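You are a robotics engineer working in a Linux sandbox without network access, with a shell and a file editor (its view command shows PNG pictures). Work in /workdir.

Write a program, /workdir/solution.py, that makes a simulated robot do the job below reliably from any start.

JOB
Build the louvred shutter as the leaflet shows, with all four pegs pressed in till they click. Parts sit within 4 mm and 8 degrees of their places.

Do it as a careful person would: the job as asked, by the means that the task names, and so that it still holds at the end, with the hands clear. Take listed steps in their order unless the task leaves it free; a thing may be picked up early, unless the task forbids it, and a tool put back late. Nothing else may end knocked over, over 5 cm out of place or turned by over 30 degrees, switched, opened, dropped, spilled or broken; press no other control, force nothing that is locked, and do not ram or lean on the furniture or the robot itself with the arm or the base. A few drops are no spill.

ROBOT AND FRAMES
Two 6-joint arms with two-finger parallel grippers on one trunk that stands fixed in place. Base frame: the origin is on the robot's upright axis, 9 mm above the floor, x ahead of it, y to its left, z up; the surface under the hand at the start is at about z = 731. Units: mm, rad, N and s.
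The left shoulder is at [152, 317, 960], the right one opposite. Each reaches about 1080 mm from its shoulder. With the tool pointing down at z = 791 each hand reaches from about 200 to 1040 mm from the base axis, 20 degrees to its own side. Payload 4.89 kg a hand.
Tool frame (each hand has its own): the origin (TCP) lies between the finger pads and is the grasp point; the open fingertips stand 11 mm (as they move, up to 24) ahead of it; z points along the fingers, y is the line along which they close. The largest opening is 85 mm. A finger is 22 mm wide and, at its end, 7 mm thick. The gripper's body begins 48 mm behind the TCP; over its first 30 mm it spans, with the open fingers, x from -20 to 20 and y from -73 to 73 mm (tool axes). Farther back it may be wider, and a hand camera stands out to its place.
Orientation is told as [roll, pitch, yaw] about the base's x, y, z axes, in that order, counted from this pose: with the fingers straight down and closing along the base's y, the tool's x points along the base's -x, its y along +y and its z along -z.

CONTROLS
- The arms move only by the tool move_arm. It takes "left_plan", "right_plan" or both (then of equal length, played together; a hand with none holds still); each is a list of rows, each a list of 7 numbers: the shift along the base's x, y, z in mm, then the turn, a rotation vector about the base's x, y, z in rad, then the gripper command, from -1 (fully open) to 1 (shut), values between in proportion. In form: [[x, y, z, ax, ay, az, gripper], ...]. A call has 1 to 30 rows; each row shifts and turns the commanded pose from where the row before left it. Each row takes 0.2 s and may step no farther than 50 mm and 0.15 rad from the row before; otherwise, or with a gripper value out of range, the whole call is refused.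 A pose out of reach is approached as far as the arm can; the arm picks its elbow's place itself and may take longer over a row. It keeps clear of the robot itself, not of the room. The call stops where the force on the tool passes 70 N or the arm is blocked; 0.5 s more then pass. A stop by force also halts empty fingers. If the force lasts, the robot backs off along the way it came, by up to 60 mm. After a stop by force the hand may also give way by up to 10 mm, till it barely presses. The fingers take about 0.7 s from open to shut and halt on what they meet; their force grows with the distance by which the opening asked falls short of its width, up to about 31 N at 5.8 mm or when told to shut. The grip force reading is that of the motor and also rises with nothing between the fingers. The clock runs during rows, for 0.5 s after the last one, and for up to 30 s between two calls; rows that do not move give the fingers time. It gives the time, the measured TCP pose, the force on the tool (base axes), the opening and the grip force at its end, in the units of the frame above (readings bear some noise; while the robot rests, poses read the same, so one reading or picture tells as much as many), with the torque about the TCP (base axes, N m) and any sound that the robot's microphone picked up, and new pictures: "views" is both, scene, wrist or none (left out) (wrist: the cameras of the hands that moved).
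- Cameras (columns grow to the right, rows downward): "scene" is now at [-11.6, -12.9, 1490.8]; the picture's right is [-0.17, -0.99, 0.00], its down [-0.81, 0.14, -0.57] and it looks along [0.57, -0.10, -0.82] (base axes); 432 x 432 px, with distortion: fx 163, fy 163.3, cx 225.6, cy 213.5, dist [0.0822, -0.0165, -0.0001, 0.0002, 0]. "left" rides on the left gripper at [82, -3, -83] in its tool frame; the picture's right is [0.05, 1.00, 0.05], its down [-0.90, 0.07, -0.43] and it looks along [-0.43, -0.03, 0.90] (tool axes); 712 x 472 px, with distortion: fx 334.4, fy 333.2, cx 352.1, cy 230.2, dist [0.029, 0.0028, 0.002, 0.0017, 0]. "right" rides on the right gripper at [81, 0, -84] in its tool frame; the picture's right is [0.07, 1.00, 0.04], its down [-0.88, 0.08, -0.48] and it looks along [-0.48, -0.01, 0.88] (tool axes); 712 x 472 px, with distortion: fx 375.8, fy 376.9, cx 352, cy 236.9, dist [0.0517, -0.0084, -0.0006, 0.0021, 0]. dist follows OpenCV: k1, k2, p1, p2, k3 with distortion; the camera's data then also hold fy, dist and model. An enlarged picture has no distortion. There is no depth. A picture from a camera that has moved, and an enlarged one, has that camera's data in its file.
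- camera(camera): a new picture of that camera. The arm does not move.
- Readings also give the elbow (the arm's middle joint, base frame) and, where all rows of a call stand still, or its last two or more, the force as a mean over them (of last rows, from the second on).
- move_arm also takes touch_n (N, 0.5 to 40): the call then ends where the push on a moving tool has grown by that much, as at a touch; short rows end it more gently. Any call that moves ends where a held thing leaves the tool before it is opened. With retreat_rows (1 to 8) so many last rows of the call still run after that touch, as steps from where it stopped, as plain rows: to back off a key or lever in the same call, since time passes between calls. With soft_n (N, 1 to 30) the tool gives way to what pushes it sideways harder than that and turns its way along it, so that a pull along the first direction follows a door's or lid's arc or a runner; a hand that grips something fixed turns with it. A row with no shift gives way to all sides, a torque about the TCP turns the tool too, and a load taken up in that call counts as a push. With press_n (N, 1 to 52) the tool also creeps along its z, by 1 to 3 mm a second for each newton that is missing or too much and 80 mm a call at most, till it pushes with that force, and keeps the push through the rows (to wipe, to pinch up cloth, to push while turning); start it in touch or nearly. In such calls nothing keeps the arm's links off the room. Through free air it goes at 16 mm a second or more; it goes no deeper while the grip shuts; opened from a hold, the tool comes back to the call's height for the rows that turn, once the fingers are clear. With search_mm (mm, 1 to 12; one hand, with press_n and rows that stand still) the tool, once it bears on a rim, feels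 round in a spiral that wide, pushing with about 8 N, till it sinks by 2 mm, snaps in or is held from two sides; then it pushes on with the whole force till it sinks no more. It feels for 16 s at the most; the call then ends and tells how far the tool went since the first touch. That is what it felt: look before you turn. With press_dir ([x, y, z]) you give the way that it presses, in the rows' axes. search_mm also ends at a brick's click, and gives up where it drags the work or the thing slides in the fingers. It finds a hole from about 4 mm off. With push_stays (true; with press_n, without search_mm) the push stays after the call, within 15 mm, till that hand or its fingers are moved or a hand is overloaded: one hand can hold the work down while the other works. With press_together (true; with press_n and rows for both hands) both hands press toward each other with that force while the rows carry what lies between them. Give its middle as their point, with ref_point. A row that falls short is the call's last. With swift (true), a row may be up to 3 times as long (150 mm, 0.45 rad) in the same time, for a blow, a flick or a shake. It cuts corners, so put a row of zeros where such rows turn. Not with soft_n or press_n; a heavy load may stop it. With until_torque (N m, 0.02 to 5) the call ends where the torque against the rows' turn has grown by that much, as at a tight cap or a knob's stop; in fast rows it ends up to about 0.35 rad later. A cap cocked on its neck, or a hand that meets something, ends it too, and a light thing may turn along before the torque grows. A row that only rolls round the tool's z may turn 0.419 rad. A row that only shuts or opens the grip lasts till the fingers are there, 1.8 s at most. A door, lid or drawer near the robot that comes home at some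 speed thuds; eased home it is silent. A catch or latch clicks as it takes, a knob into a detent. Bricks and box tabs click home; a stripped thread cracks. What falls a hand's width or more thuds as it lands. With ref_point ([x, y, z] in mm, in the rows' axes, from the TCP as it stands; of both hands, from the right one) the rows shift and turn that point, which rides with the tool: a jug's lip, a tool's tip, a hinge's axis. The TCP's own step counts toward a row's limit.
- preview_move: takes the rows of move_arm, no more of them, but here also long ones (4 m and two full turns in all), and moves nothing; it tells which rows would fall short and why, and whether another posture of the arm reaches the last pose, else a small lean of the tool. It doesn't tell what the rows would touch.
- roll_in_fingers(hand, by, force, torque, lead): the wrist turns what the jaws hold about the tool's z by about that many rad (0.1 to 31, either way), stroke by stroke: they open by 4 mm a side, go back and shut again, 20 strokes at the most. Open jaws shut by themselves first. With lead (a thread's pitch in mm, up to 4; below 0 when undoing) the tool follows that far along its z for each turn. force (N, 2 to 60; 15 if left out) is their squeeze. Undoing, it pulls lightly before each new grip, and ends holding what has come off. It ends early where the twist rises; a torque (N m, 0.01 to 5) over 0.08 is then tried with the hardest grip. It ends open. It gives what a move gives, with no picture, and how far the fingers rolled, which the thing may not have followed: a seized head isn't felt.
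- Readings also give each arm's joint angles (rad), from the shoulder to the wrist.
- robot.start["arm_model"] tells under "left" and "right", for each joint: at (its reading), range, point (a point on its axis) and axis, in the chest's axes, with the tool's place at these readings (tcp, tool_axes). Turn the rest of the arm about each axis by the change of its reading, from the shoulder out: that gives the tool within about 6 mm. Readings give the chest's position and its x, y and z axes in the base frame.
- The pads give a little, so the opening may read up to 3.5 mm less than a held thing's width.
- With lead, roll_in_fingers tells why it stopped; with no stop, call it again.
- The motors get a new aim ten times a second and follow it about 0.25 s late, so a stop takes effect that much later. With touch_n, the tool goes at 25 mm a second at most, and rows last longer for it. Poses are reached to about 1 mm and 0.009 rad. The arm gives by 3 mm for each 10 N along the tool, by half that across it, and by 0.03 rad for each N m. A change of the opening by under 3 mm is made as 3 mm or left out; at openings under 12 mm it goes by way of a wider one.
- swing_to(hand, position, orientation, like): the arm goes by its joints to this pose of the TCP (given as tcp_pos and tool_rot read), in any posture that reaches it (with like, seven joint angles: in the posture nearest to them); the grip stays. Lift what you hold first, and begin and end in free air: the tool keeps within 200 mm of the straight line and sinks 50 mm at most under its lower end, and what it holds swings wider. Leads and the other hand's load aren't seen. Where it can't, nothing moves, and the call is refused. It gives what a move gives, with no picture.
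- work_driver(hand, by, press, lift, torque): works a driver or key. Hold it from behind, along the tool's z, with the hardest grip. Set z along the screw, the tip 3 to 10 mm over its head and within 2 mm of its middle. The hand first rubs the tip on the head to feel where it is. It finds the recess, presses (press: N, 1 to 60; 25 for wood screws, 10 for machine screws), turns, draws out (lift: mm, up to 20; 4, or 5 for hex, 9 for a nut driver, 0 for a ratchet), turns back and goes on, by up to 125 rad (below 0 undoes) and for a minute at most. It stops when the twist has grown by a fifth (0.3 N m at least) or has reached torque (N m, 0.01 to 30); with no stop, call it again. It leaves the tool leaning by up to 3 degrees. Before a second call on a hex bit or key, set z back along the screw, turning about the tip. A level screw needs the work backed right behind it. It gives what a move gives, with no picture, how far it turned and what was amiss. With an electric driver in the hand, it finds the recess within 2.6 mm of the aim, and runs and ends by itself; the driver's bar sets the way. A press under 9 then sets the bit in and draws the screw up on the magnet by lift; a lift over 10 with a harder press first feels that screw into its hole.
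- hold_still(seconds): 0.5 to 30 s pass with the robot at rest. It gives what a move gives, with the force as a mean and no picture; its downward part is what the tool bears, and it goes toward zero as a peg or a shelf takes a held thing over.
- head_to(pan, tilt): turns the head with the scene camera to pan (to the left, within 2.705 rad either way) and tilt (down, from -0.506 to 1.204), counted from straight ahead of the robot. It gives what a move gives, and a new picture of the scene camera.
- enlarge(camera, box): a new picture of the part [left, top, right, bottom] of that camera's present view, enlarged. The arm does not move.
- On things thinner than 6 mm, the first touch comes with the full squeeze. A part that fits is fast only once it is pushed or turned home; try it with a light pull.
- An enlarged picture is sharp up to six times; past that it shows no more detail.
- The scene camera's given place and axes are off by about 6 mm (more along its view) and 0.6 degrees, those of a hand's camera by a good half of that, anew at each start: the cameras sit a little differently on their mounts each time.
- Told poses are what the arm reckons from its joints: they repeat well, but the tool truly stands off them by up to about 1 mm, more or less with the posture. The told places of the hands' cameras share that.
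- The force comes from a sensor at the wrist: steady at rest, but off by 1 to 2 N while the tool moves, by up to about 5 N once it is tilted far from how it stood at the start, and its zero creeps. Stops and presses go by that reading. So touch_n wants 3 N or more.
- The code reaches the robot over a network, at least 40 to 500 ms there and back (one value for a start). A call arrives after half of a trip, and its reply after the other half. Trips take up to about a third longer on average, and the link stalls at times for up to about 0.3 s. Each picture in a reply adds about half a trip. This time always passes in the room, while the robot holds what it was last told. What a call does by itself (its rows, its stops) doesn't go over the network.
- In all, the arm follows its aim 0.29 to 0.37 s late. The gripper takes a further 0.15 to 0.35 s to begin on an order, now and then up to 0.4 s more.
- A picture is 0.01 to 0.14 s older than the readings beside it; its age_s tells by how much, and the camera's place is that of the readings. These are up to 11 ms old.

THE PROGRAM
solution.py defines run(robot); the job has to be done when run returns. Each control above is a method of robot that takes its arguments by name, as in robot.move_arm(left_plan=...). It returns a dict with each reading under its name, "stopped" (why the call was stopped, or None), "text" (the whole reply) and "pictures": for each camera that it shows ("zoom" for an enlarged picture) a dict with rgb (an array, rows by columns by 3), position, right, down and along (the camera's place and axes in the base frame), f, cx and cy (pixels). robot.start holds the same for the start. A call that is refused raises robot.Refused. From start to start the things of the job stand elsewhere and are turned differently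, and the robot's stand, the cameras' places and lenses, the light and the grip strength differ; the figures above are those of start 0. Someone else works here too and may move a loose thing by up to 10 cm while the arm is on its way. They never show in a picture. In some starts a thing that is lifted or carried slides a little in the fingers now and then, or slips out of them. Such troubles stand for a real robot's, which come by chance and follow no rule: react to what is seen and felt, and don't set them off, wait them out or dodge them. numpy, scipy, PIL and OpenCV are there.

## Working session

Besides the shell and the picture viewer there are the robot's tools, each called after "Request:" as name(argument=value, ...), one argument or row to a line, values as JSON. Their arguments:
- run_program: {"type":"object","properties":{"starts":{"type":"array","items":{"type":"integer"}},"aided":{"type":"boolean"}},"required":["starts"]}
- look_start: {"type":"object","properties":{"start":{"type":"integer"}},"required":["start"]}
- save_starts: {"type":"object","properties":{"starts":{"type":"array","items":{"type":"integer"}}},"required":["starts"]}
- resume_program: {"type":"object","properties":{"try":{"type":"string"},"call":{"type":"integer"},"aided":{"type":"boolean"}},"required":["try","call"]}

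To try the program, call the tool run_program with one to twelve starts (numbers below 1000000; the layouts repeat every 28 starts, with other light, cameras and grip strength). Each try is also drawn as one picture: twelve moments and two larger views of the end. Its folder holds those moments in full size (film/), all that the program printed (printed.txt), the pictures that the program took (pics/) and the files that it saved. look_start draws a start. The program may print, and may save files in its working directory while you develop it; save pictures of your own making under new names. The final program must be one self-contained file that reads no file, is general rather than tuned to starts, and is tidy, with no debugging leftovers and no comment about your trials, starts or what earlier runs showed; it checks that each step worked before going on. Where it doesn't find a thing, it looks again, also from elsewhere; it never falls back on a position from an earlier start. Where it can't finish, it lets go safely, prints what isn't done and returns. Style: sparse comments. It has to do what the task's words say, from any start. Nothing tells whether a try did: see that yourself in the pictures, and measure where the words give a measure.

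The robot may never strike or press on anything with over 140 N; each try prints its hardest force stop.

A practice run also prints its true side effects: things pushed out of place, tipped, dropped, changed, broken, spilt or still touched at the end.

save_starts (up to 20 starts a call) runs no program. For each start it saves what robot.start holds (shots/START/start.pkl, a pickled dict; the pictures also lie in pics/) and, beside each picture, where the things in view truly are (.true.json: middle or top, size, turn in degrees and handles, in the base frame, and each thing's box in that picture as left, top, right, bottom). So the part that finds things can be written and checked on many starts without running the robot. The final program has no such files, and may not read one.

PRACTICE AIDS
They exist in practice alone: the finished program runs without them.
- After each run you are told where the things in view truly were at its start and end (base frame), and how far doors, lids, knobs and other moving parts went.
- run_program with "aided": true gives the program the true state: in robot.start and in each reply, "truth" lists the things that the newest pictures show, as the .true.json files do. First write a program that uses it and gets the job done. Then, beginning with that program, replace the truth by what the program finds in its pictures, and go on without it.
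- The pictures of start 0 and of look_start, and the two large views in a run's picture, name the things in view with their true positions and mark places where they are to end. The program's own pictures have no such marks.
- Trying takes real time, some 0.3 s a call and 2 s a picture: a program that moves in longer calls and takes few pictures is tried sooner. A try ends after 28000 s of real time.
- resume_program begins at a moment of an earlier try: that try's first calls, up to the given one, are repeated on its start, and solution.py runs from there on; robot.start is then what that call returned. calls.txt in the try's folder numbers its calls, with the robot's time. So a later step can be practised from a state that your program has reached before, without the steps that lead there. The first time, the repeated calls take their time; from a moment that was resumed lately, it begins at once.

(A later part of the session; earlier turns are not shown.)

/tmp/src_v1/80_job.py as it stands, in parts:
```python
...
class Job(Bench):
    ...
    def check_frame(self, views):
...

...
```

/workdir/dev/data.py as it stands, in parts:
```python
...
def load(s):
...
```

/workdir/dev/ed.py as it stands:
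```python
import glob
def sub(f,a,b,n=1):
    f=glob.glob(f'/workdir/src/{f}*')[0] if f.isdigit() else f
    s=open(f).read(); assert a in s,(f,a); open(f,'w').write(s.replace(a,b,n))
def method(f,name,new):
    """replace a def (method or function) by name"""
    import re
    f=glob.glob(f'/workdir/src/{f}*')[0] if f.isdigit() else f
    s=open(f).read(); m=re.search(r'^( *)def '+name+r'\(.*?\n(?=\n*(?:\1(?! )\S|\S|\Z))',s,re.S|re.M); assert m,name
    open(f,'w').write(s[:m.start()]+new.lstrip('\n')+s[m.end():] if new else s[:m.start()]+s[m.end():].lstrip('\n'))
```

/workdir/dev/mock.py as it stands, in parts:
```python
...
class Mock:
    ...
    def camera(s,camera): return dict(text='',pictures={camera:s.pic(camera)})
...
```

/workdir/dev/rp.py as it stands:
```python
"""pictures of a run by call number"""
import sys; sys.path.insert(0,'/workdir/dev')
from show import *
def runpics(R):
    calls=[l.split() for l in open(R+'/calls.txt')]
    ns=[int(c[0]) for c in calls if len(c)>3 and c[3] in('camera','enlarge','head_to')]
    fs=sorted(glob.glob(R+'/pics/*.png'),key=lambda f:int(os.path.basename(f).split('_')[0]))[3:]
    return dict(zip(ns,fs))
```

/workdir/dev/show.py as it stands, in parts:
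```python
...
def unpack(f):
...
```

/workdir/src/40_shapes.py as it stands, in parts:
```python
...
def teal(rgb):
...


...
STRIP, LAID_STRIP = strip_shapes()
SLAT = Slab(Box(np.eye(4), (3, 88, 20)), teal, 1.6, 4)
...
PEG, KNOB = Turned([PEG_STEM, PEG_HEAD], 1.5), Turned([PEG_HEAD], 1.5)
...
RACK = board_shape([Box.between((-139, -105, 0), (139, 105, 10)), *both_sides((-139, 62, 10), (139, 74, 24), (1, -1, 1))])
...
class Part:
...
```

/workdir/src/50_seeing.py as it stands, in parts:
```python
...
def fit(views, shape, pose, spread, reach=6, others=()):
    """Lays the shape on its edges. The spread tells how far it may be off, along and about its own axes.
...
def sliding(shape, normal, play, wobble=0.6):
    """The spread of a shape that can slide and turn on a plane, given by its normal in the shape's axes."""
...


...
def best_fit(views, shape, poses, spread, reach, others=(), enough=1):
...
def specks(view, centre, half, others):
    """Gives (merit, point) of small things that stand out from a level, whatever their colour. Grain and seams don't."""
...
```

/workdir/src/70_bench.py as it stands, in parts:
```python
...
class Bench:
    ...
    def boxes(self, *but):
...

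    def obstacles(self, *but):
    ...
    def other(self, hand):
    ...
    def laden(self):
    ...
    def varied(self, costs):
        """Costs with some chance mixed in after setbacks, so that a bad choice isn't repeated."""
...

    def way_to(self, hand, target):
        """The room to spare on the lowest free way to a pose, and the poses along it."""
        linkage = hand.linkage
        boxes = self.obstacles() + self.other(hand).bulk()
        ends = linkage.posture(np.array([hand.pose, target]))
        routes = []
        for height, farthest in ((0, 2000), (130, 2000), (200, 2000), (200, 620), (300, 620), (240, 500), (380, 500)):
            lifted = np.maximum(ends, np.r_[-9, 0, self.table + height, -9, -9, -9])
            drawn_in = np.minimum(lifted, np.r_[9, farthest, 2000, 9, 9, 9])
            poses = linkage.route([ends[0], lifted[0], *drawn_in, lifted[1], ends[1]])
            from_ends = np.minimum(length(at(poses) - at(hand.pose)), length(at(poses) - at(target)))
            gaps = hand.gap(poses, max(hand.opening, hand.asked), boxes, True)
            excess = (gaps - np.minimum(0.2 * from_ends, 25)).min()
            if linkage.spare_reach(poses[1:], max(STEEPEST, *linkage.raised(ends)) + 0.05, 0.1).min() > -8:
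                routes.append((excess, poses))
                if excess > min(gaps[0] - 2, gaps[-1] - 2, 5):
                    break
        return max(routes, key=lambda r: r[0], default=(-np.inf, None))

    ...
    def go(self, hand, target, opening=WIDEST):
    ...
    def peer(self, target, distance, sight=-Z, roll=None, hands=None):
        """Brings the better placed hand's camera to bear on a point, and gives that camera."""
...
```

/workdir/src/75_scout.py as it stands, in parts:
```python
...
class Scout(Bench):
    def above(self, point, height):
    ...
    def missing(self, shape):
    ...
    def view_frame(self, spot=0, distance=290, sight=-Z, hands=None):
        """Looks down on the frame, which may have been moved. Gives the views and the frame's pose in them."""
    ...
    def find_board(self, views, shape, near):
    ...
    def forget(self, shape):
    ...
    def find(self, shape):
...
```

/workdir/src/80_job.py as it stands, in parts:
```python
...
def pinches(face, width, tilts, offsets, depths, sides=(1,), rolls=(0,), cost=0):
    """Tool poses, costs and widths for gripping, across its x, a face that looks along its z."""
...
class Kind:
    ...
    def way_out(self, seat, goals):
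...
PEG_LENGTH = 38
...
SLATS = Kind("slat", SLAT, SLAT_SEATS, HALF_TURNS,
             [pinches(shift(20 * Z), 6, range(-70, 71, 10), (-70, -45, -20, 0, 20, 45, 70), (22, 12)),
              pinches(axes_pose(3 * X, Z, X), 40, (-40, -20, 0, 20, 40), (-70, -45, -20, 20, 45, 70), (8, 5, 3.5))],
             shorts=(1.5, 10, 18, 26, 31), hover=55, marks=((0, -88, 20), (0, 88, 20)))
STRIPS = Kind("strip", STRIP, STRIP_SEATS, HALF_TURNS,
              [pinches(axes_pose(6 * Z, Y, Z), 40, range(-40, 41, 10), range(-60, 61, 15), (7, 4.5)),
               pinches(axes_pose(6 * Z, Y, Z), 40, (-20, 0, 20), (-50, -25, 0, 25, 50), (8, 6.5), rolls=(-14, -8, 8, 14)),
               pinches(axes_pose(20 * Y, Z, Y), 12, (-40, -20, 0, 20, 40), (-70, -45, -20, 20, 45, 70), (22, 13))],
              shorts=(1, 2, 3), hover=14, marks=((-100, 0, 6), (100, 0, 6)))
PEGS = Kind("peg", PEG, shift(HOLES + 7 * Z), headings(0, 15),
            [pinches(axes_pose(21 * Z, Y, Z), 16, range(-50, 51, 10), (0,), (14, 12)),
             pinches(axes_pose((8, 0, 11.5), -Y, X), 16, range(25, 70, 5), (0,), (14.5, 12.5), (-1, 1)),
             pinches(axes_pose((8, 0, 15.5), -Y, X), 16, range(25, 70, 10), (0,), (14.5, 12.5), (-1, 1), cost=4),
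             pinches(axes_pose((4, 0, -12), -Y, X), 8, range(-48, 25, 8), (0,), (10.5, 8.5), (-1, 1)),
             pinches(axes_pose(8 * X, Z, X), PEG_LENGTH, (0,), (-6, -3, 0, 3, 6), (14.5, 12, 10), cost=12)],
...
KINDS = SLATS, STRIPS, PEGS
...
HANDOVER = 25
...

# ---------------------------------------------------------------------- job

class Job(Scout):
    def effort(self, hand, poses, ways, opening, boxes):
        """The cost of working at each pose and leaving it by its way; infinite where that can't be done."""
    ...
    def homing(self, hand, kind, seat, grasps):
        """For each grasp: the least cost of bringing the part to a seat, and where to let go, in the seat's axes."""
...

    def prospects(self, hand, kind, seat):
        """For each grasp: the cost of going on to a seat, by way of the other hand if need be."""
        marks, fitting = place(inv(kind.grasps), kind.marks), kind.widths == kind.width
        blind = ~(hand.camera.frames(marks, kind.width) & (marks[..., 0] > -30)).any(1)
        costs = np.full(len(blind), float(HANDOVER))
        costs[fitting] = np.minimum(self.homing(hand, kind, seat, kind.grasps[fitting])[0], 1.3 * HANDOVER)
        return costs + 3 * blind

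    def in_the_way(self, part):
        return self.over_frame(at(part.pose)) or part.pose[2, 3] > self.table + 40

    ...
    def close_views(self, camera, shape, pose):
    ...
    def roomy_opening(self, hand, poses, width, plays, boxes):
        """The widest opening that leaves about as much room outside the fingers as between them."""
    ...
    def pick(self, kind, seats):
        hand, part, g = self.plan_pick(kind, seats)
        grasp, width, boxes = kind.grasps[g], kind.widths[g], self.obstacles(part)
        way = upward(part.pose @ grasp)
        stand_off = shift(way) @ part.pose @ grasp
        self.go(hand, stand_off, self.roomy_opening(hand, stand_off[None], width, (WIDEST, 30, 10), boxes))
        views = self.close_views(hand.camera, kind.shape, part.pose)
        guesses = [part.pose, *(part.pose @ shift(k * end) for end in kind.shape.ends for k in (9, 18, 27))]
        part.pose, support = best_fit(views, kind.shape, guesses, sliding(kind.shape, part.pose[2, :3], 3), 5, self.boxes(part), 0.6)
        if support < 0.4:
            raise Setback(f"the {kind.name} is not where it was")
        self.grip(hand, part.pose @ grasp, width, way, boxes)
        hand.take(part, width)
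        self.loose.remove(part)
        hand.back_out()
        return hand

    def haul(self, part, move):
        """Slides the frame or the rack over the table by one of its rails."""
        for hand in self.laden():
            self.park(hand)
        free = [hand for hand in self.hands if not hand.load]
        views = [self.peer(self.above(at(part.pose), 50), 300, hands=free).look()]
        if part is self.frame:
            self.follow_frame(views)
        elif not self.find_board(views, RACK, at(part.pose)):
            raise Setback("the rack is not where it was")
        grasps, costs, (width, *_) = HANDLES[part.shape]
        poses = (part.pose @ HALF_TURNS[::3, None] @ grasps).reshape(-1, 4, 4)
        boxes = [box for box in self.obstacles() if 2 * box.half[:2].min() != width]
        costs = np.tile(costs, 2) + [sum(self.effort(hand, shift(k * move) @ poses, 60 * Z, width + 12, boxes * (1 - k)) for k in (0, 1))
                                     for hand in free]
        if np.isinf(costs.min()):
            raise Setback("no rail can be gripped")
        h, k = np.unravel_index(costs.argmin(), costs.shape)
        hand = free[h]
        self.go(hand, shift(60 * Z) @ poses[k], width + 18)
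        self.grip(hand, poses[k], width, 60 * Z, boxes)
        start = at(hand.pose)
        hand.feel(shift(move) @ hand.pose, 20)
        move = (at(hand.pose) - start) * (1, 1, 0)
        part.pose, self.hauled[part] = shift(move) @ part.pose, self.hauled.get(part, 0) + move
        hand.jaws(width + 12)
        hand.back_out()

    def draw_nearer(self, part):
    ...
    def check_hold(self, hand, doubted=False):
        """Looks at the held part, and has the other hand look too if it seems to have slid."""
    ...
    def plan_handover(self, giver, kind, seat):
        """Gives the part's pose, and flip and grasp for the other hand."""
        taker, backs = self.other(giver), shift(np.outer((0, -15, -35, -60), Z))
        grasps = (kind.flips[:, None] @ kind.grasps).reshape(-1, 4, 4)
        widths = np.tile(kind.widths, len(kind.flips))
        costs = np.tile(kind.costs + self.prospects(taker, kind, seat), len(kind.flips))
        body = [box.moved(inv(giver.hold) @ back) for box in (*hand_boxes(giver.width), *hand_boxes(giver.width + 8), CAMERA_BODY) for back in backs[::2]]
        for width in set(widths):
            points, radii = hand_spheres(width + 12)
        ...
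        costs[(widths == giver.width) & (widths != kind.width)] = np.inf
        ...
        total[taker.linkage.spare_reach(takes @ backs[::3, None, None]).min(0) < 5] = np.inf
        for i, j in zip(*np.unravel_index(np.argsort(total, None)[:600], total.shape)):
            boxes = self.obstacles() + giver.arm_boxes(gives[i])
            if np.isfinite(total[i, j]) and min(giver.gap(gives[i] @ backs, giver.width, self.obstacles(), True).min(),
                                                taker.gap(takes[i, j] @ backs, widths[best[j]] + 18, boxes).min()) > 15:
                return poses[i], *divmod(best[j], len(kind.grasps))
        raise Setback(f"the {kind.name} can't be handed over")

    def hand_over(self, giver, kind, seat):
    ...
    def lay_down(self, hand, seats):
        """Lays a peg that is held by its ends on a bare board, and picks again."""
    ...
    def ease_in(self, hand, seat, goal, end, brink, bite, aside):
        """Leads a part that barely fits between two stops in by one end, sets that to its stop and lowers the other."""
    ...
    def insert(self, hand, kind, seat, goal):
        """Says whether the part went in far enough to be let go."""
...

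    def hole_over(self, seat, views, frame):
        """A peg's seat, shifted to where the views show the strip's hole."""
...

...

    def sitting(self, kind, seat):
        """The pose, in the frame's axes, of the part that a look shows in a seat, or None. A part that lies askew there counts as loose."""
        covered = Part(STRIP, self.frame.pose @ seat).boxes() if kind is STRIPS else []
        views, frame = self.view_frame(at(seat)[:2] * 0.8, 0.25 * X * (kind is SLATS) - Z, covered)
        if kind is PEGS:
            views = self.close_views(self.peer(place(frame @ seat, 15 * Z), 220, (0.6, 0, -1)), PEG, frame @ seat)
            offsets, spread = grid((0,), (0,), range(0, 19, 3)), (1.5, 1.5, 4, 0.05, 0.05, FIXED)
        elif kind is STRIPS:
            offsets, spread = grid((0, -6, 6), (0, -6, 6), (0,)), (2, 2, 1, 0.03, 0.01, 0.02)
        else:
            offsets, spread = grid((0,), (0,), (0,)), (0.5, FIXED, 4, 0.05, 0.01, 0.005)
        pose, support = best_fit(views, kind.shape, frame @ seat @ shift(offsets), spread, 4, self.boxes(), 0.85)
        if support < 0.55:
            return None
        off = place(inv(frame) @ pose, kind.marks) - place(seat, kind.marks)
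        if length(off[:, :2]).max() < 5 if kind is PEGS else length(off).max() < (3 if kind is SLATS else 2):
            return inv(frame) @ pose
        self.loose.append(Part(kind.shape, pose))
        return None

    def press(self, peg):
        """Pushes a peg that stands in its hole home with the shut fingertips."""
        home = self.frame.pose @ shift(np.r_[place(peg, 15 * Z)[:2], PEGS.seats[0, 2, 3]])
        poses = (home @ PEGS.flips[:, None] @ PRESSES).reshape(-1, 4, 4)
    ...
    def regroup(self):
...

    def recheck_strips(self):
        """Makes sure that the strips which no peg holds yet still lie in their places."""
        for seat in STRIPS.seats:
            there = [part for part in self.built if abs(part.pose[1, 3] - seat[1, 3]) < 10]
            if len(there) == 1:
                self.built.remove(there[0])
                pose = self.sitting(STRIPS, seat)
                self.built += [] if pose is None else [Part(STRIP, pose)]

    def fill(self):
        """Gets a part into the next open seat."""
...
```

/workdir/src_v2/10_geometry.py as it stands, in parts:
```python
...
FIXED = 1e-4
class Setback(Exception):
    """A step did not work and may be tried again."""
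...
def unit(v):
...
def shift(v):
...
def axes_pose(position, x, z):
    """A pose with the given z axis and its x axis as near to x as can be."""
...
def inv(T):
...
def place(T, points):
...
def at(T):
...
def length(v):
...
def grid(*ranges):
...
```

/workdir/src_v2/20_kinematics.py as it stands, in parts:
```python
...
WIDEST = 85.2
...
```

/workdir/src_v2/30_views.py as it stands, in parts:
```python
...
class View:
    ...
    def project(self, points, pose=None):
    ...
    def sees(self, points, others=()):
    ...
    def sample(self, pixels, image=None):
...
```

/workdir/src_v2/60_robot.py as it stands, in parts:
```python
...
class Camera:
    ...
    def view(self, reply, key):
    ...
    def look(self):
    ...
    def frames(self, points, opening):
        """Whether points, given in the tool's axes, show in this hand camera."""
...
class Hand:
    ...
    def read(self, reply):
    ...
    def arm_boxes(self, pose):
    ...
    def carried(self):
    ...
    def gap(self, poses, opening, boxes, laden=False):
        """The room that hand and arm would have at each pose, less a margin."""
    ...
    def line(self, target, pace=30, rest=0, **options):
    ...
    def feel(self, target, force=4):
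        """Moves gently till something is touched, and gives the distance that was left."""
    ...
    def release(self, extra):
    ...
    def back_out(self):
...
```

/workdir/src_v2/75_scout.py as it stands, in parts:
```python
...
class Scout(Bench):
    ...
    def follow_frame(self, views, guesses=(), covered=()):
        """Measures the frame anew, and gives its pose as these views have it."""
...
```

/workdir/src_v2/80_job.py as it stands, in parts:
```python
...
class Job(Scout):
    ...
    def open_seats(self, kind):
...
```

```bash
cd /workdir && export OMP_NUM_THREADS=1 OPENBLAS_NUM_THREADS=1 && python - <<'E'
import sys; sys.path.insert(0,'dev')
s=open('src/80_job.py').read(); k=s.index('# ---------------------------------------------------------------------- job')
open('src/55_grasps.py','w').write(s[:k]); open('src/80_job.py','w').write(s[k:])
from ed import *
sub('55','''             pinches(axes_pose((4, 0, -12)''','''             pinches(axes_pose(13 * Z, -Y, X), 16, range(25, 70, 10), (0,), (4.5, 3), (-1, 1), rolls=(7.5, 15)),
             pinches(axes_pose(-12 * Z, -Y, X), 8, range(-48, 25, 18), (0,), (4.5, 3), (-1, 1), rolls=(7.5, 15)),
             pinches(axes_pose((4, 0, -12)''')
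sub('80','''        self.go(hand, stand_off, self.roomy_opening(hand, stand_off[None], width, (WIDEST, 30, 10), boxes))
        views = self.close_views(hand.camera, kind.shape, part.pose)
''','''        opening = self.roomy_opening(hand, stand_off[None], width, (WIDEST, 30, 10), boxes)
        beside = shift(10 * Z) @ stand_off @ shift(np.outer((-40, 40), Y))
        costs = self.effort(hand, beside, 0 * Z, opening, boxes)
        views = []
        for pose in [beside[costs.argmin()]] * int(np.isfinite(costs.min())) + [stand_off]:
            self.go(hand, pose, opening)
            views += self.close_views(hand.camera, kind.shape, part.pose)
''')
sub('80','''        views = [self.peer(self.above(at(part.pose), 50), 300, hands=free).look()]
        if part is self.frame:
            self.follow_frame(views)
        elif not self.find_board(views, RACK, at(part.pose)):
''','''        if part is self.frame:
            self.view_frame(hands=free)
        elif not self.find_board([self.peer(self.above(at(part.pose), 50), 300, hands=free).look()], RACK, at(part.pose)):
''')
method('80','bring','''
    def reaches(self, hand, kind, seat):
        return np.isfinite(self.homing(hand, kind, seat, kind.grasps[kind.widths == kind.width])[0]).any()

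    def regrip(self, hand, kind, seats):
        if kind is PEGS and hand.width != kind.width and (hand.width == PEG_LENGTH or not self.reaches(self.other(hand), kind, seats[0])):
            return self.lay_down(hand, seats)
        return self.hand_over(hand, kind, seats[0])

    def bring(self, kind, seats):
        again = bool(self.laden())
        hand = self.laden()[0] if again else self.pick(kind, seats)
        for passes in range(4):
            if hand.width == kind.width:
                self.check_hold(hand, again and not passes)
                (cost,), (goal,) = self.homing(hand, kind, seats[0], inv(hand.hold)[None])
                if np.isfinite(cost):
                    break
            if passes == 3:
                if min(length(at(self.frame.pose @ seats[0]) - other.linkage.shoulder) for other in self.hands) > 750:
                    self.draw_nearer(self.frame)
                raise Setback(f"the {kind.name}'s place is out of reach")
            hand = self.regrip(hand, kind, seats)
        beside = -0.5 * at(seats[0]) * Y * (kind is STRIPS)  # a strip right above its rail would hide it
        self.go(hand, self.frame.pose @ seats[0] @ shift(beside + kind.hover * Z - at(goal)) @ goal @ inv(hand.hold) @ shift(-20 * Z))
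        views = self.check_hold(hand)
        frame = self.check_frame([hand.camera.look()] if kind is PEGS else views)
        frame = frame @ shift(np.clip(self.setbacks - 1, 0, 4) * self.rng.uniform(-0.4, 0.4, 3) * (1, 1, 0))
        hand.way_out = kind.way_out(frame @ seats[0], goal)
        if not {SLATS: self.insert_slat, STRIPS: self.insert_strip, PEGS: self.insert_peg}[kind](hand, frame, seats[0], goal):
            raise Setback(f"the {kind.name} did not go in")
        hand.release(7)
        hand.back_out()
''')
method('80','hole_over','')
method('80','insert','''
    def lower(self, hand, seat, goal, force):
        """Gives the distance from its seat at which the held part stopped."""
        return hand.feel(seat @ goal @ inv(hand.hold), force) + goal[2, 3]

    def insert_slat(self, hand, frame, seat, goal):
        seat = frame @ seat @ shift(-0.7 * X)  # a seated slat leans on one wall of its slot
        if not self.ease_in(hand, seat, goal, 88 * Y, 44.5, 6, 0 * X) or self.lower(hand, seat, goal, 10) > 34:
            return False
        self.check_hold(hand)
        return place(inv(seat) @ hand.pose @ hand.hold, (-88 * Y, 88 * Y))[:, 2].max() < 38

    def insert_strip(self, hand, frame, seat, goal):
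        inward = -np.sign(seat[1, 3]) * Y
        return self.ease_in(hand, frame @ seat, goal, 135 * X, 4.5, 4.5, 2 * inward) and self.lower(hand, frame @ seat, goal, 10) < 7

    def insert_peg(self, hand, frame, seat, goal):
        """Sets the peg's tip into the strip's hole, and draws that over the frame's hole if it isn't there."""
        strip = min((part for part in self.built if part.shape is STRIP), key=lambda part: length(at(part.pose) - at(seat)))
        hole, views = seat[0, 3] * X, self.close_views(hand.camera, PEG, hand.pose @ hand.hold)
        seen, support = fit(views, STRIP, frame @ strip.pose, sliding(STRIP, Z, 1), 2.5, self.boxes(strip) + hand.carried())
        frame = shift(place(seen, hole) - place(frame @ strip.pose, hole)) @ frame if support > 0.3 else frame
        upper = frame @ shift(place(strip.pose, hole) + Z + self.dither())
        off = (at(seat) - place(strip.pose, hole)) * (1, 1, 0)
        hand.line(upper @ shift(PEGS.hover * Z - at(goal)) @ goal @ inv(hand.hold), 10)
        if length(off) > 1.5 or self.setbacks > 1:
            if self.lower(hand, upper, shift(17 * Z - at(goal)) @ goal, 5) > 21:
                return False
            upper = upper @ shift(off - 0.8 * unit(off) + self.dither())
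            self.lower(hand, upper, shift(17 * Z - at(goal)) @ goal, 5)
        return self.lower(hand, upper, goal, 5) < 18
''')
sub('80','''        frame = self.check_frame([hand.camera.look()] if kind is PEGS else views)
        frame = frame @ shift(np.clip(self.setbacks - 1, 0, 4) * self.rng.uniform(-0.4, 0.4, 3) * (1, 1, 0))
''','''        frame = self.check_frame([hand.camera.look()] if kind is PEGS else views) @ shift(self.dither())
''')
sub('70','''    def way_to(self''','''    def dither(self):
        return np.clip(self.setbacks - 1, 0, 4) * self.rng.uniform(-0.4, 0.4, 3) * (1, 1, 0)

    def way_to(self''')
method('80','sitting','''
    def sitting(self, kind, seat):
        """The pose, in the frame's axes, of the part that a look shows in a seat, or None. One that lies askew there counts as loose."""
        if kind is SLATS:
            views, frame = self.view_frame(0.8 * seat[0, 3], 255, 0.25 * X - Z)
            shape, offsets, spread = SLAT, grid((0,), (0,), (0,)), (0.5, FIXED, 4, 0.05, 0.01, 0.005)
        elif kind is STRIPS:
            views, frame = self.view_frame()
            shape, offsets, spread = LAID_STRIP, grid((0, -6, 6), (0, -6, 6), (0,)), (2, 2, 1, 0.01, 0.01, 0.02)
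        else:
            frame = self.view_frame()[1]
            views = self.close_views(self.peer(place(frame @ seat, 15 * Z), 220, (0.6, 0, -1)), PEG, frame @ seat)
            shape, offsets, spread = PEG, grid((0,), (0,), range(0, 19, 3)), (1.5, 1.5, 4, 0.05, 0.05, FIXED)
        pose, support = best_fit(views, shape, frame @ seat @ shift(offsets), spread, 4, self.boxes(), 0.85)
        if support < 0.55:
            return None
        off = place(inv(frame) @ pose, kind.marks) - place(seat, kind.marks)
        if length(off[:, :2]).max() < 6 if kind is PEGS else length(off).max() < 3.5:
            return inv(frame) @ pose
        if fit(views, kind.shape, pose, spread, 2, self.boxes())[1] > 0.5:
            self.loose.append(Part(kind.shape, pose))
        return None
''')
method('80','recheck_strips','''
    def recheck_strips(self):
        """Makes sure that the strips which no peg holds yet still lie in their places."""
        for seat in STRIPS.seats:
            there = [part for part in self.built if abs(part.pose[1, 3] - seat[1, 3]) < 10]
            if len(there) == 1:
                self.built.remove(there[0])
                pose = self.sitting(STRIPS, seat)
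                self.built += [] if pose is None else [Part(STRIP, pose)]
''')
method('80','fill','''
    def next_seats(self):
        kind = next(kind for kind in KINDS if self.open_seats(kind))
        return kind, self.open_seats(kind)

    def fill(self):
        """Gets a part into the next open seat."""
        (kind, seats), pose = self.next_seats(), None
        if self.setbacks:
            self.regroup()
        if not self.laden() and (self.setbacks or len(seats) == len(kind.seats)):
            self.forget(kind.shape)
        if self.setbacks and not self.laden():
            pose = self.sitting(kind, seats[0])
            if pose is None and kind is PEGS and self.setbacks > 1:
                self.recheck_strips()
                kind, seats = self.next_seats()
        if pose is None:
            if not self.laden() and self.missing(kind.shape) > 0:
                self.find(kind.shape)
            self.bring(kind, seats)
            pose = self.sitting(kind, seats[0])
        if pose is None:
            raise Setback(f"the {kind.name} does not sit in its place")
        if kind is PEGS:
            self.press(pose)
        self.built.append(Part(kind.shape, pose if kind is STRIPS else seats[0]))
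''')
E
sed -n '150,200p' runs/017_start18/log.txt | grep "plan_\|haul\|jaws\|DONE" | cut -c1-150; sed -n '192,199p' runs/017_start1/log.txt | cut -c1-150; sed -n '60,85p' runs/017_start18/log.txt | cut -c1-150
```

```text
[254 630s r832] plan_pick left [907.2 233.5 769.4] grasp 90 [ 0.   0.7 23.8] w6 tilt 10 cam [ 0.9 -0.3  0.2]
[260 648s r847] jaws left 0 -> 5.9 at [906.7 235.3 793.4] tilt 10 cam [ 0.9 -0.3  0.2]
[262 650s r853] plan_handover [780.  250.  869.5] r[-34.8 -23.9 -47.1] (np.int64(1), np.int64(285))
[269 675s r887] jaws right 0 -> 40.0 at [746.3 207.7 898.8] tilt 52 cam [-1.  -0.  -0.1]
[270 677s r889] jaws left 16 -> 15.9 at [777.7 265.7 888. ] tilt 46 cam [-0.8 -0.4  0.5]
[271 679s r893] plan_handover [650.  250.  869.5] r[102.2 -56.5  12.4] (np.int64(2), np.int64(74))
[279 702s r926] jaws left 0 -> 5.9 at [669.1 274.5 869. ] tilt 50 cam [ 0.8  0.4 -0.5]
[280 704s r928] jaws right 50 -> 49.7 at [621.5 233.2 921.9] tilt 28 cam [-1.   0.2  0.2]
[282 706s r934] plan_handover [650.    0.  869.5] r[  -0.8  -51.9 -107.8] (np.int64(0), np.int64(285))
[290 735s r973] jaws right 0 -> 40.0 at [687.5 -28.9 911.5] tilt 48 cam [0.9 0.3 0.2]
[291 736s r975] jaws left 16 -> 15.9 at [626.7  18.7 876. ] tilt 29 cam [-0.9  0.4 -0.3]
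[300 764s r1013] jaws left 0 -> 24.0 at [ 659.5 -138.7  795.6] tilt 0 cam [ 0.2  1.  -0. ]
[302 768s r1033] jaws left 36 -> 35.6 at [ 620.2 -151.5  795.4] tilt 0 cam [ 0.2  1.  -0. ]
[303 771s r1035] haul FRAME [-37.9 -12.9   0. ] -> [-38.  -12.4   0. ]
[306 783s r1054] plan_handover [650.  250.  869.5] r[101.8 -56.6  12.3] (np.int64(2), np.int64(74))
[313 806s r1086] jaws left 0 -> 5.9 at [670.2 274.6 867.7] tilt 50 cam [ 0.8  0.4 -0.5]
[314 807s r1089] jaws right 50 -> 49.7 at [620.4 233.4 921.9] tilt 28 cam [-1.   0.2  0.2]
[316 810s r1094] plan_handover [650.    0.  869.5] r[ 11.3  99.8 147.6] (np.int64(2), np.int64(23))
[324 836s r1130] jaws right 0 -> 5.9 at [648.5 -38.3 896. ] tilt 50 cam [-0.1 -0.6 -0.8]
[325 838s r1133] jaws left 16 -> 15.9 at [651.9  31.3 861.8] tilt 48 cam [-0.   0.7 -0.7]
[349 685s r973]   ! left stopped in row 9 (left hand): touch  F [-2.0, 1.0, -0.4] op 34.4
[349 685s r973] feel left [-0.1  0.7 -4.2] F[-2.   1.  -0.4]
[351 689s r983]   ! left stopped in row 9 (left hand): touch  F [-2.4, 0.5, 1.3] op 34.4
[351 689s r983] feel left [-0.7  0.4 -4.1] F[-2.4  0.5  1.3]
[353 694s r992]   ! left stopped in row 9 (left hand): touch  F [-2.6, 0.8, 0.6] op 34.4
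[353 694s r992] feel left [-0.8 -0.3 -4.1] F[-2.6  0.8  0.6]
[353 694s r992] SETBACK grip the fingers met something
[356 699s r999]   fit follow_frame WORK 0.71 d [0.  0.  0.6] r[0.  0.  0.1] 
[117 291s r400] plan_pick right [863.9  97.4 769.5] grasp 62 [ 0.   2.6 24.5] w6 tilt 30 cam [ 0.8 -0.3  0.5]
[120 302s r409]   fit pick SLAT 0.85 d [-1.3 -0.7 -0.1] r[ 0.  -0.2  0.5] true [1.  0.4 0.6]
[122 307s r413] feel left [ 0.5 -0.1  0.3] F[-0.3  0.3  0.2]
[123 309s r416] jaws right 0 -> 5.9 at [861.3  97.1 793.8] tilt 30 cam [ 0.8 -0.2  0.5]
[125 311s r420]   fit check_hold SLAT 0.93 d [-0.6 -0.  -0.1] r[0.  0.7 0.2] true [0.8 0.3 0.6]
[126 314s r424]   ! right stopped in row 9 (right hand): the held thing left the tool; the commanded pose is now the measured one ['heard: thud'] F [0
[126 314s r424] SETBACK play a part slipped from the fingers
[128 317s r428]   fit follow_frame WORK 0.88 d [ 0.2 -0.1 -0.1] r[ 0. -0.  0.] 
[130 320s r431]   fit follow_frame WORK 0.85 d [-0.3 -0.2  0.1] r[-0.  0.  0.] 
[130 320s r431]   fit sitting SLAT 0.00 d [ 0. -0.  0.] r[-0. -0. -0.] true [-24.7   0.2 -18.4]
[147 357s r478]   fit stray SLAT 0.77 d [18.5 29.7 26.8] r[-57.   85.5  49.4] true [-0.5 -0.1 -1.1]
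[147 357s r478] stray [886.3  94.9 766.3] r[-57.   85.5  49.4]
[147 357s r478] find SLAT missing 0 [886 165 769] [874 131 769] [896 199 769] [907 233 769] [886  95 766]
[147 357s r479] plan_pick right [874.5 130.7 769.5] grasp 65 [ 0.  28.4 34.5] w6 tilt 30 cam [ 0.8 -0.3  0.5]
[150 380s r497]   fit pick SLAT 0.91 d [-1.2 -1.  -0.1] r[-0.  -0.1  0.5] true [0.7 0.3 0.6]
[152 385s r502] feel left [-0.1 -0.3  0.3] F[-0.8  0.1 -0.1]
[153 387s r504] jaws right 0 -> 5.9 at [848.2 138.7 803.9] tilt 30 cam [ 0.8 -0.3  0.5]
[155 389s r509]   fit check_hold SLAT 0.96 d [-0.8  0.1 -0.2] r[0.  0.7 0.2] true [0.9 1.1 1. ]
[159 406s r530]   fit check_hold SLAT 0.95 d [ 0.1  0.3 -0.2] r[0.  0.  0.1] true [ 1.1 -0.4  0.6]
[159 406s r531]   fit follow_frame WORK 0.87 d [ 0.6 -0.1 -0.4] r[ 0.1 -0.1 -0.1] 
[161 409s r535] feel left [ 0.8 -1.8  0.1] F[ 0.   0.6 -0.8] load [ 8.7 -1.4 59.8]
[162 410s r536] feel left [-0.9  0.7 -0.1] F[-0.6  0.2 -0.2] load [10.9  0.6 59.8]
[163 412s r540] feel left [-0.2  0.7 -1. ] F[ 0.1  0.1 -0.6] load [ 6.4 -0.4 54.9]
[164 415s r544] feel left [0.5 0.6 1. ] F[-0.1  0.7  0. ] load [-15.2  -0.8  23.5]
[165 415s r546]   fit check_hold SLAT 0.99 d [-0.2  0.  -0. ] r[-0. -0. -0.] true [ 1.2 -0.6  0.5]
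[166 417s r548] jaws right 13 -> 12.7 at [ 804.4 -195.6  791.5] tilt 45 cam [0.4 0.8 0.4]
```

```bash
cd /workdir/dev && export OMP_NUM_THREADS=1 OPENBLAS_NUM_THREADS=1 && cat > t18.py <<'E'
from rp import *
for R in sorted(glob.glob('runs/017*')):
    for f in sorted(glob.glob(R+'/f*_sitting.pkl')):
        d=pickle.load(open(f,'rb'))
        if d['shape']=='STRIP': break
    d=unpack(f); v=d['views'][0]; sl=[p for p in d['parts'] if p.shape is SLAT]; o=[]
    for p in sl:
        ob=[b for q in d['parts'] if q is not p for b in q.boxes()]+Part(STRIP,d['P']).boxes()
        s=fit([v],SLAT,p.pose,(0.5, FIXED, 4, 0.05, 0.01, 0.005),4,ob)[1]
        pts=place(p.pose,np.outer(range(-60,61,5),Y)); pts=pts[v.sees(pts)]
        o.append(f"{s*100:.0f}/{teal(v.sample(v.project(pts))).mean()*100:.0f}" if len(pts) else '-')
    print(R[-7:],*o)
E
python t18.py
```

```text
_start0 98/100 99/100 98/100 98/100 77/100 98/100 93/100 0/100
_start1 93/100 91/100 93/100 86/100 45/100 87/100 76/100 99/100
start13 89/100 48/100 87/100 81/100 78/100 75/100 72/100 97/100
start14 91/100 92/100 93/100 92/100 88/100 84/100 76/100 0/100
start15 92/100 93/100 88/100 80/100 57/100 89/100 81/100 98/100
start16 95/100 91/100 97/100 96/100 67/100 94/100 92/100 99/100
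start18 95/100 93/100 70/100 71/100 50/100 100/100 94/100 100/100
start24 96/100 92/100 95/100 91/100 97/100 91/100 86/100 100/100
_start4 96/100 96/100 95/100 94/100 50/100 91/100 80/100 100/100
_start6 88/100 86/100 84/100 85/100 43/100 79/100 65/100 71/100
start65 93/100 93/100 95/100 94/100 45/100 89/100 82/100 99/100
_start8 95/100 95/100 93/100 93/100 41/100 83/100 69/100 87/100
```

```bash
cd /workdir && export OMP_NUM_THREADS=1 OPENBLAS_NUM_THREADS=1 && python - <<'E'
import sys; sys.path.insert(0,'dev')
from ed import *
method('80','prospects','''
    def prospects(self, hand, kind, seat):
        """For each grasp: the cost of going on to a seat, by way of the other hand if need be."""
        marks, fitting = place(inv(kind.grasps), kind.marks), kind.widths == kind.width
        blind = ~(hand.camera.frames(marks, kind.width) & (marks[..., 0] > -30)).any(1)
        crowding = length(place(kind.grasps, -60 * Z)[:, :2]) < 45
        costs = HANDOVER * (1 if self.reaches(self.other(hand), kind, seat) else 2) + 4.0 * crowding + 7 * fitting
        costs[fitting] = np.minimum(self.homing(hand, kind, seat, kind.grasps[fitting])[0], costs[fitting])
        return costs + 3 * blind
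''')
method('80','reaches','')
sub('80','''    def prospects(self''','''    def reaches(self, hand, kind, seat):
        return np.isfinite(self.homing(hand, kind, seat, kind.grasps[kind.widths == kind.width][::3])[0]).any()

    def prospects(self''')
sub('80','''        for i, j in zip(*np.unravel_index(np.argsort(total, None)[:600], total.shape)):
            boxes = self.obstacles() + giver.arm_boxes(gives[i])
            if np.isfinite(total[i, j]) and min(giver.gap(gives[i] @ backs, giver.width, self.obstacles(), True).min(),
                                                taker.gap(takes[i, j] @ backs, widths[best[j]] + 18, boxes).min()) > 15:
''','''        order = np.argsort(self.varied(total), None)[:np.isfinite(total).sum()]
        for i, j in zip(*np.unravel_index(np.r_[order[:400], order[400::len(order) // 400 + 1]], total.shape)):
            if giver.gap(gives[i] @ backs, giver.width, self.obstacles(), True).min() > 15 \\
                    and taker.gap(takes[i, j] @ backs, widths[best[j]] + 18, self.obstacles() + giver.arm_boxes(gives[i])).min() > 15:
''')
sub('80','''    def recheck_strips(self):''','''    def recheck_slats(self):
        """Makes sure that no slat has left its slot."""
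        (view,), frame = self.view_frame()
        for slat in list(self.built):
            points = place(frame @ slat.pose, np.outer(range(-60, 61, 5), Y))
            points = points[view.sees(points)]
            if len(points) > 10 and teal(view.sample(view.project(points))).mean() < 0.2:
                self.built.remove(slat)

    def recheck_strips(self):''')
method('80','fill','''
    def take_stock(self):
        """Looks at how things stand after a setback. Gives the pose of a part that already is in the next seat, or None."""
        self.regroup()
        if self.laden():
            return None
        kind, (seat, *_) = self.next_seats()
        self.forget(kind.shape)
        pose = self.sitting(kind, seat)
        if kind is PEGS and pose is None and self.setbacks > 1:
            self.recheck_strips()
        if kind is PEGS and pose is not None and self.setbacks % 4 == 0 and pose[2, 3] > seat[2, 3] + 8:
            self.loose.append(Part(PEG, self.frame.pose @ pose))
            return None
        return pose

    def fill(self):
        """Gets a part into the next open seat."""
        if len(self.built) == len(SLATS.seats) and not self.setbacks:
            self.recheck_slats()
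        pose = self.take_stock() if self.setbacks else None
        kind, seats = self.next_seats()
        if pose is None:
            if len(seats) == len(kind.seats) and not self.setbacks:
                self.forget(kind.shape)
            if not self.laden() and self.missing(kind.shape) > 0:
                self.find(kind.shape)
            self.bring(kind, seats)
            pose = self.sitting(kind, seats[0])
        if pose is None:
            raise Setback(f"the {kind.name} does not sit in its place")
        if kind is PEGS:
            self.press(pose)
        self.built.append(Part(kind.shape, pose if kind is STRIPS else seats[0]))
''')
E
grep -n "def place" -A8 src/10_geometry.py; ./build.sh dev/debug.py && (timeout 560 python dev/mock.py 4 14 2>&1 | tail -8 | cut -c1-250; grep -c "" /tmp/mock/{4,14}/log.txt; grep "SETBACK\|Error" /tmp/mock/{4,14}/log.txt | head; tail -n 2 /tmp/mock/{4,14}/log.txt)
```

```text
65:def place(T, points):
66-    points = np.asarray(points, float)
67-    if points.ndim == 1:
68-        return T[..., :3, :3] @ points + T[..., :3, 3]
69-    return points @ np.swapaxes(T[..., :3, :3], -1, -2) + T[..., None, :3, 3]
70-
71-
72-def at(T):
73-    return T[..., :3, 3]
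14 (8, 2, 4) 280c 141p 96s  
4 (8, 2, 4) 264c 134p 103s  
/tmp/mock/4/log.txt:238
/tmp/mock/14/log.txt:255
==> /tmp/mock/4/log.txt <==
[396 590s r102] fill DONE 14
[397 593s r102] end

==> /tmp/mock/14/log.txt <==
[419 686s r96] fill DONE 14
[420 691s r96] end
```

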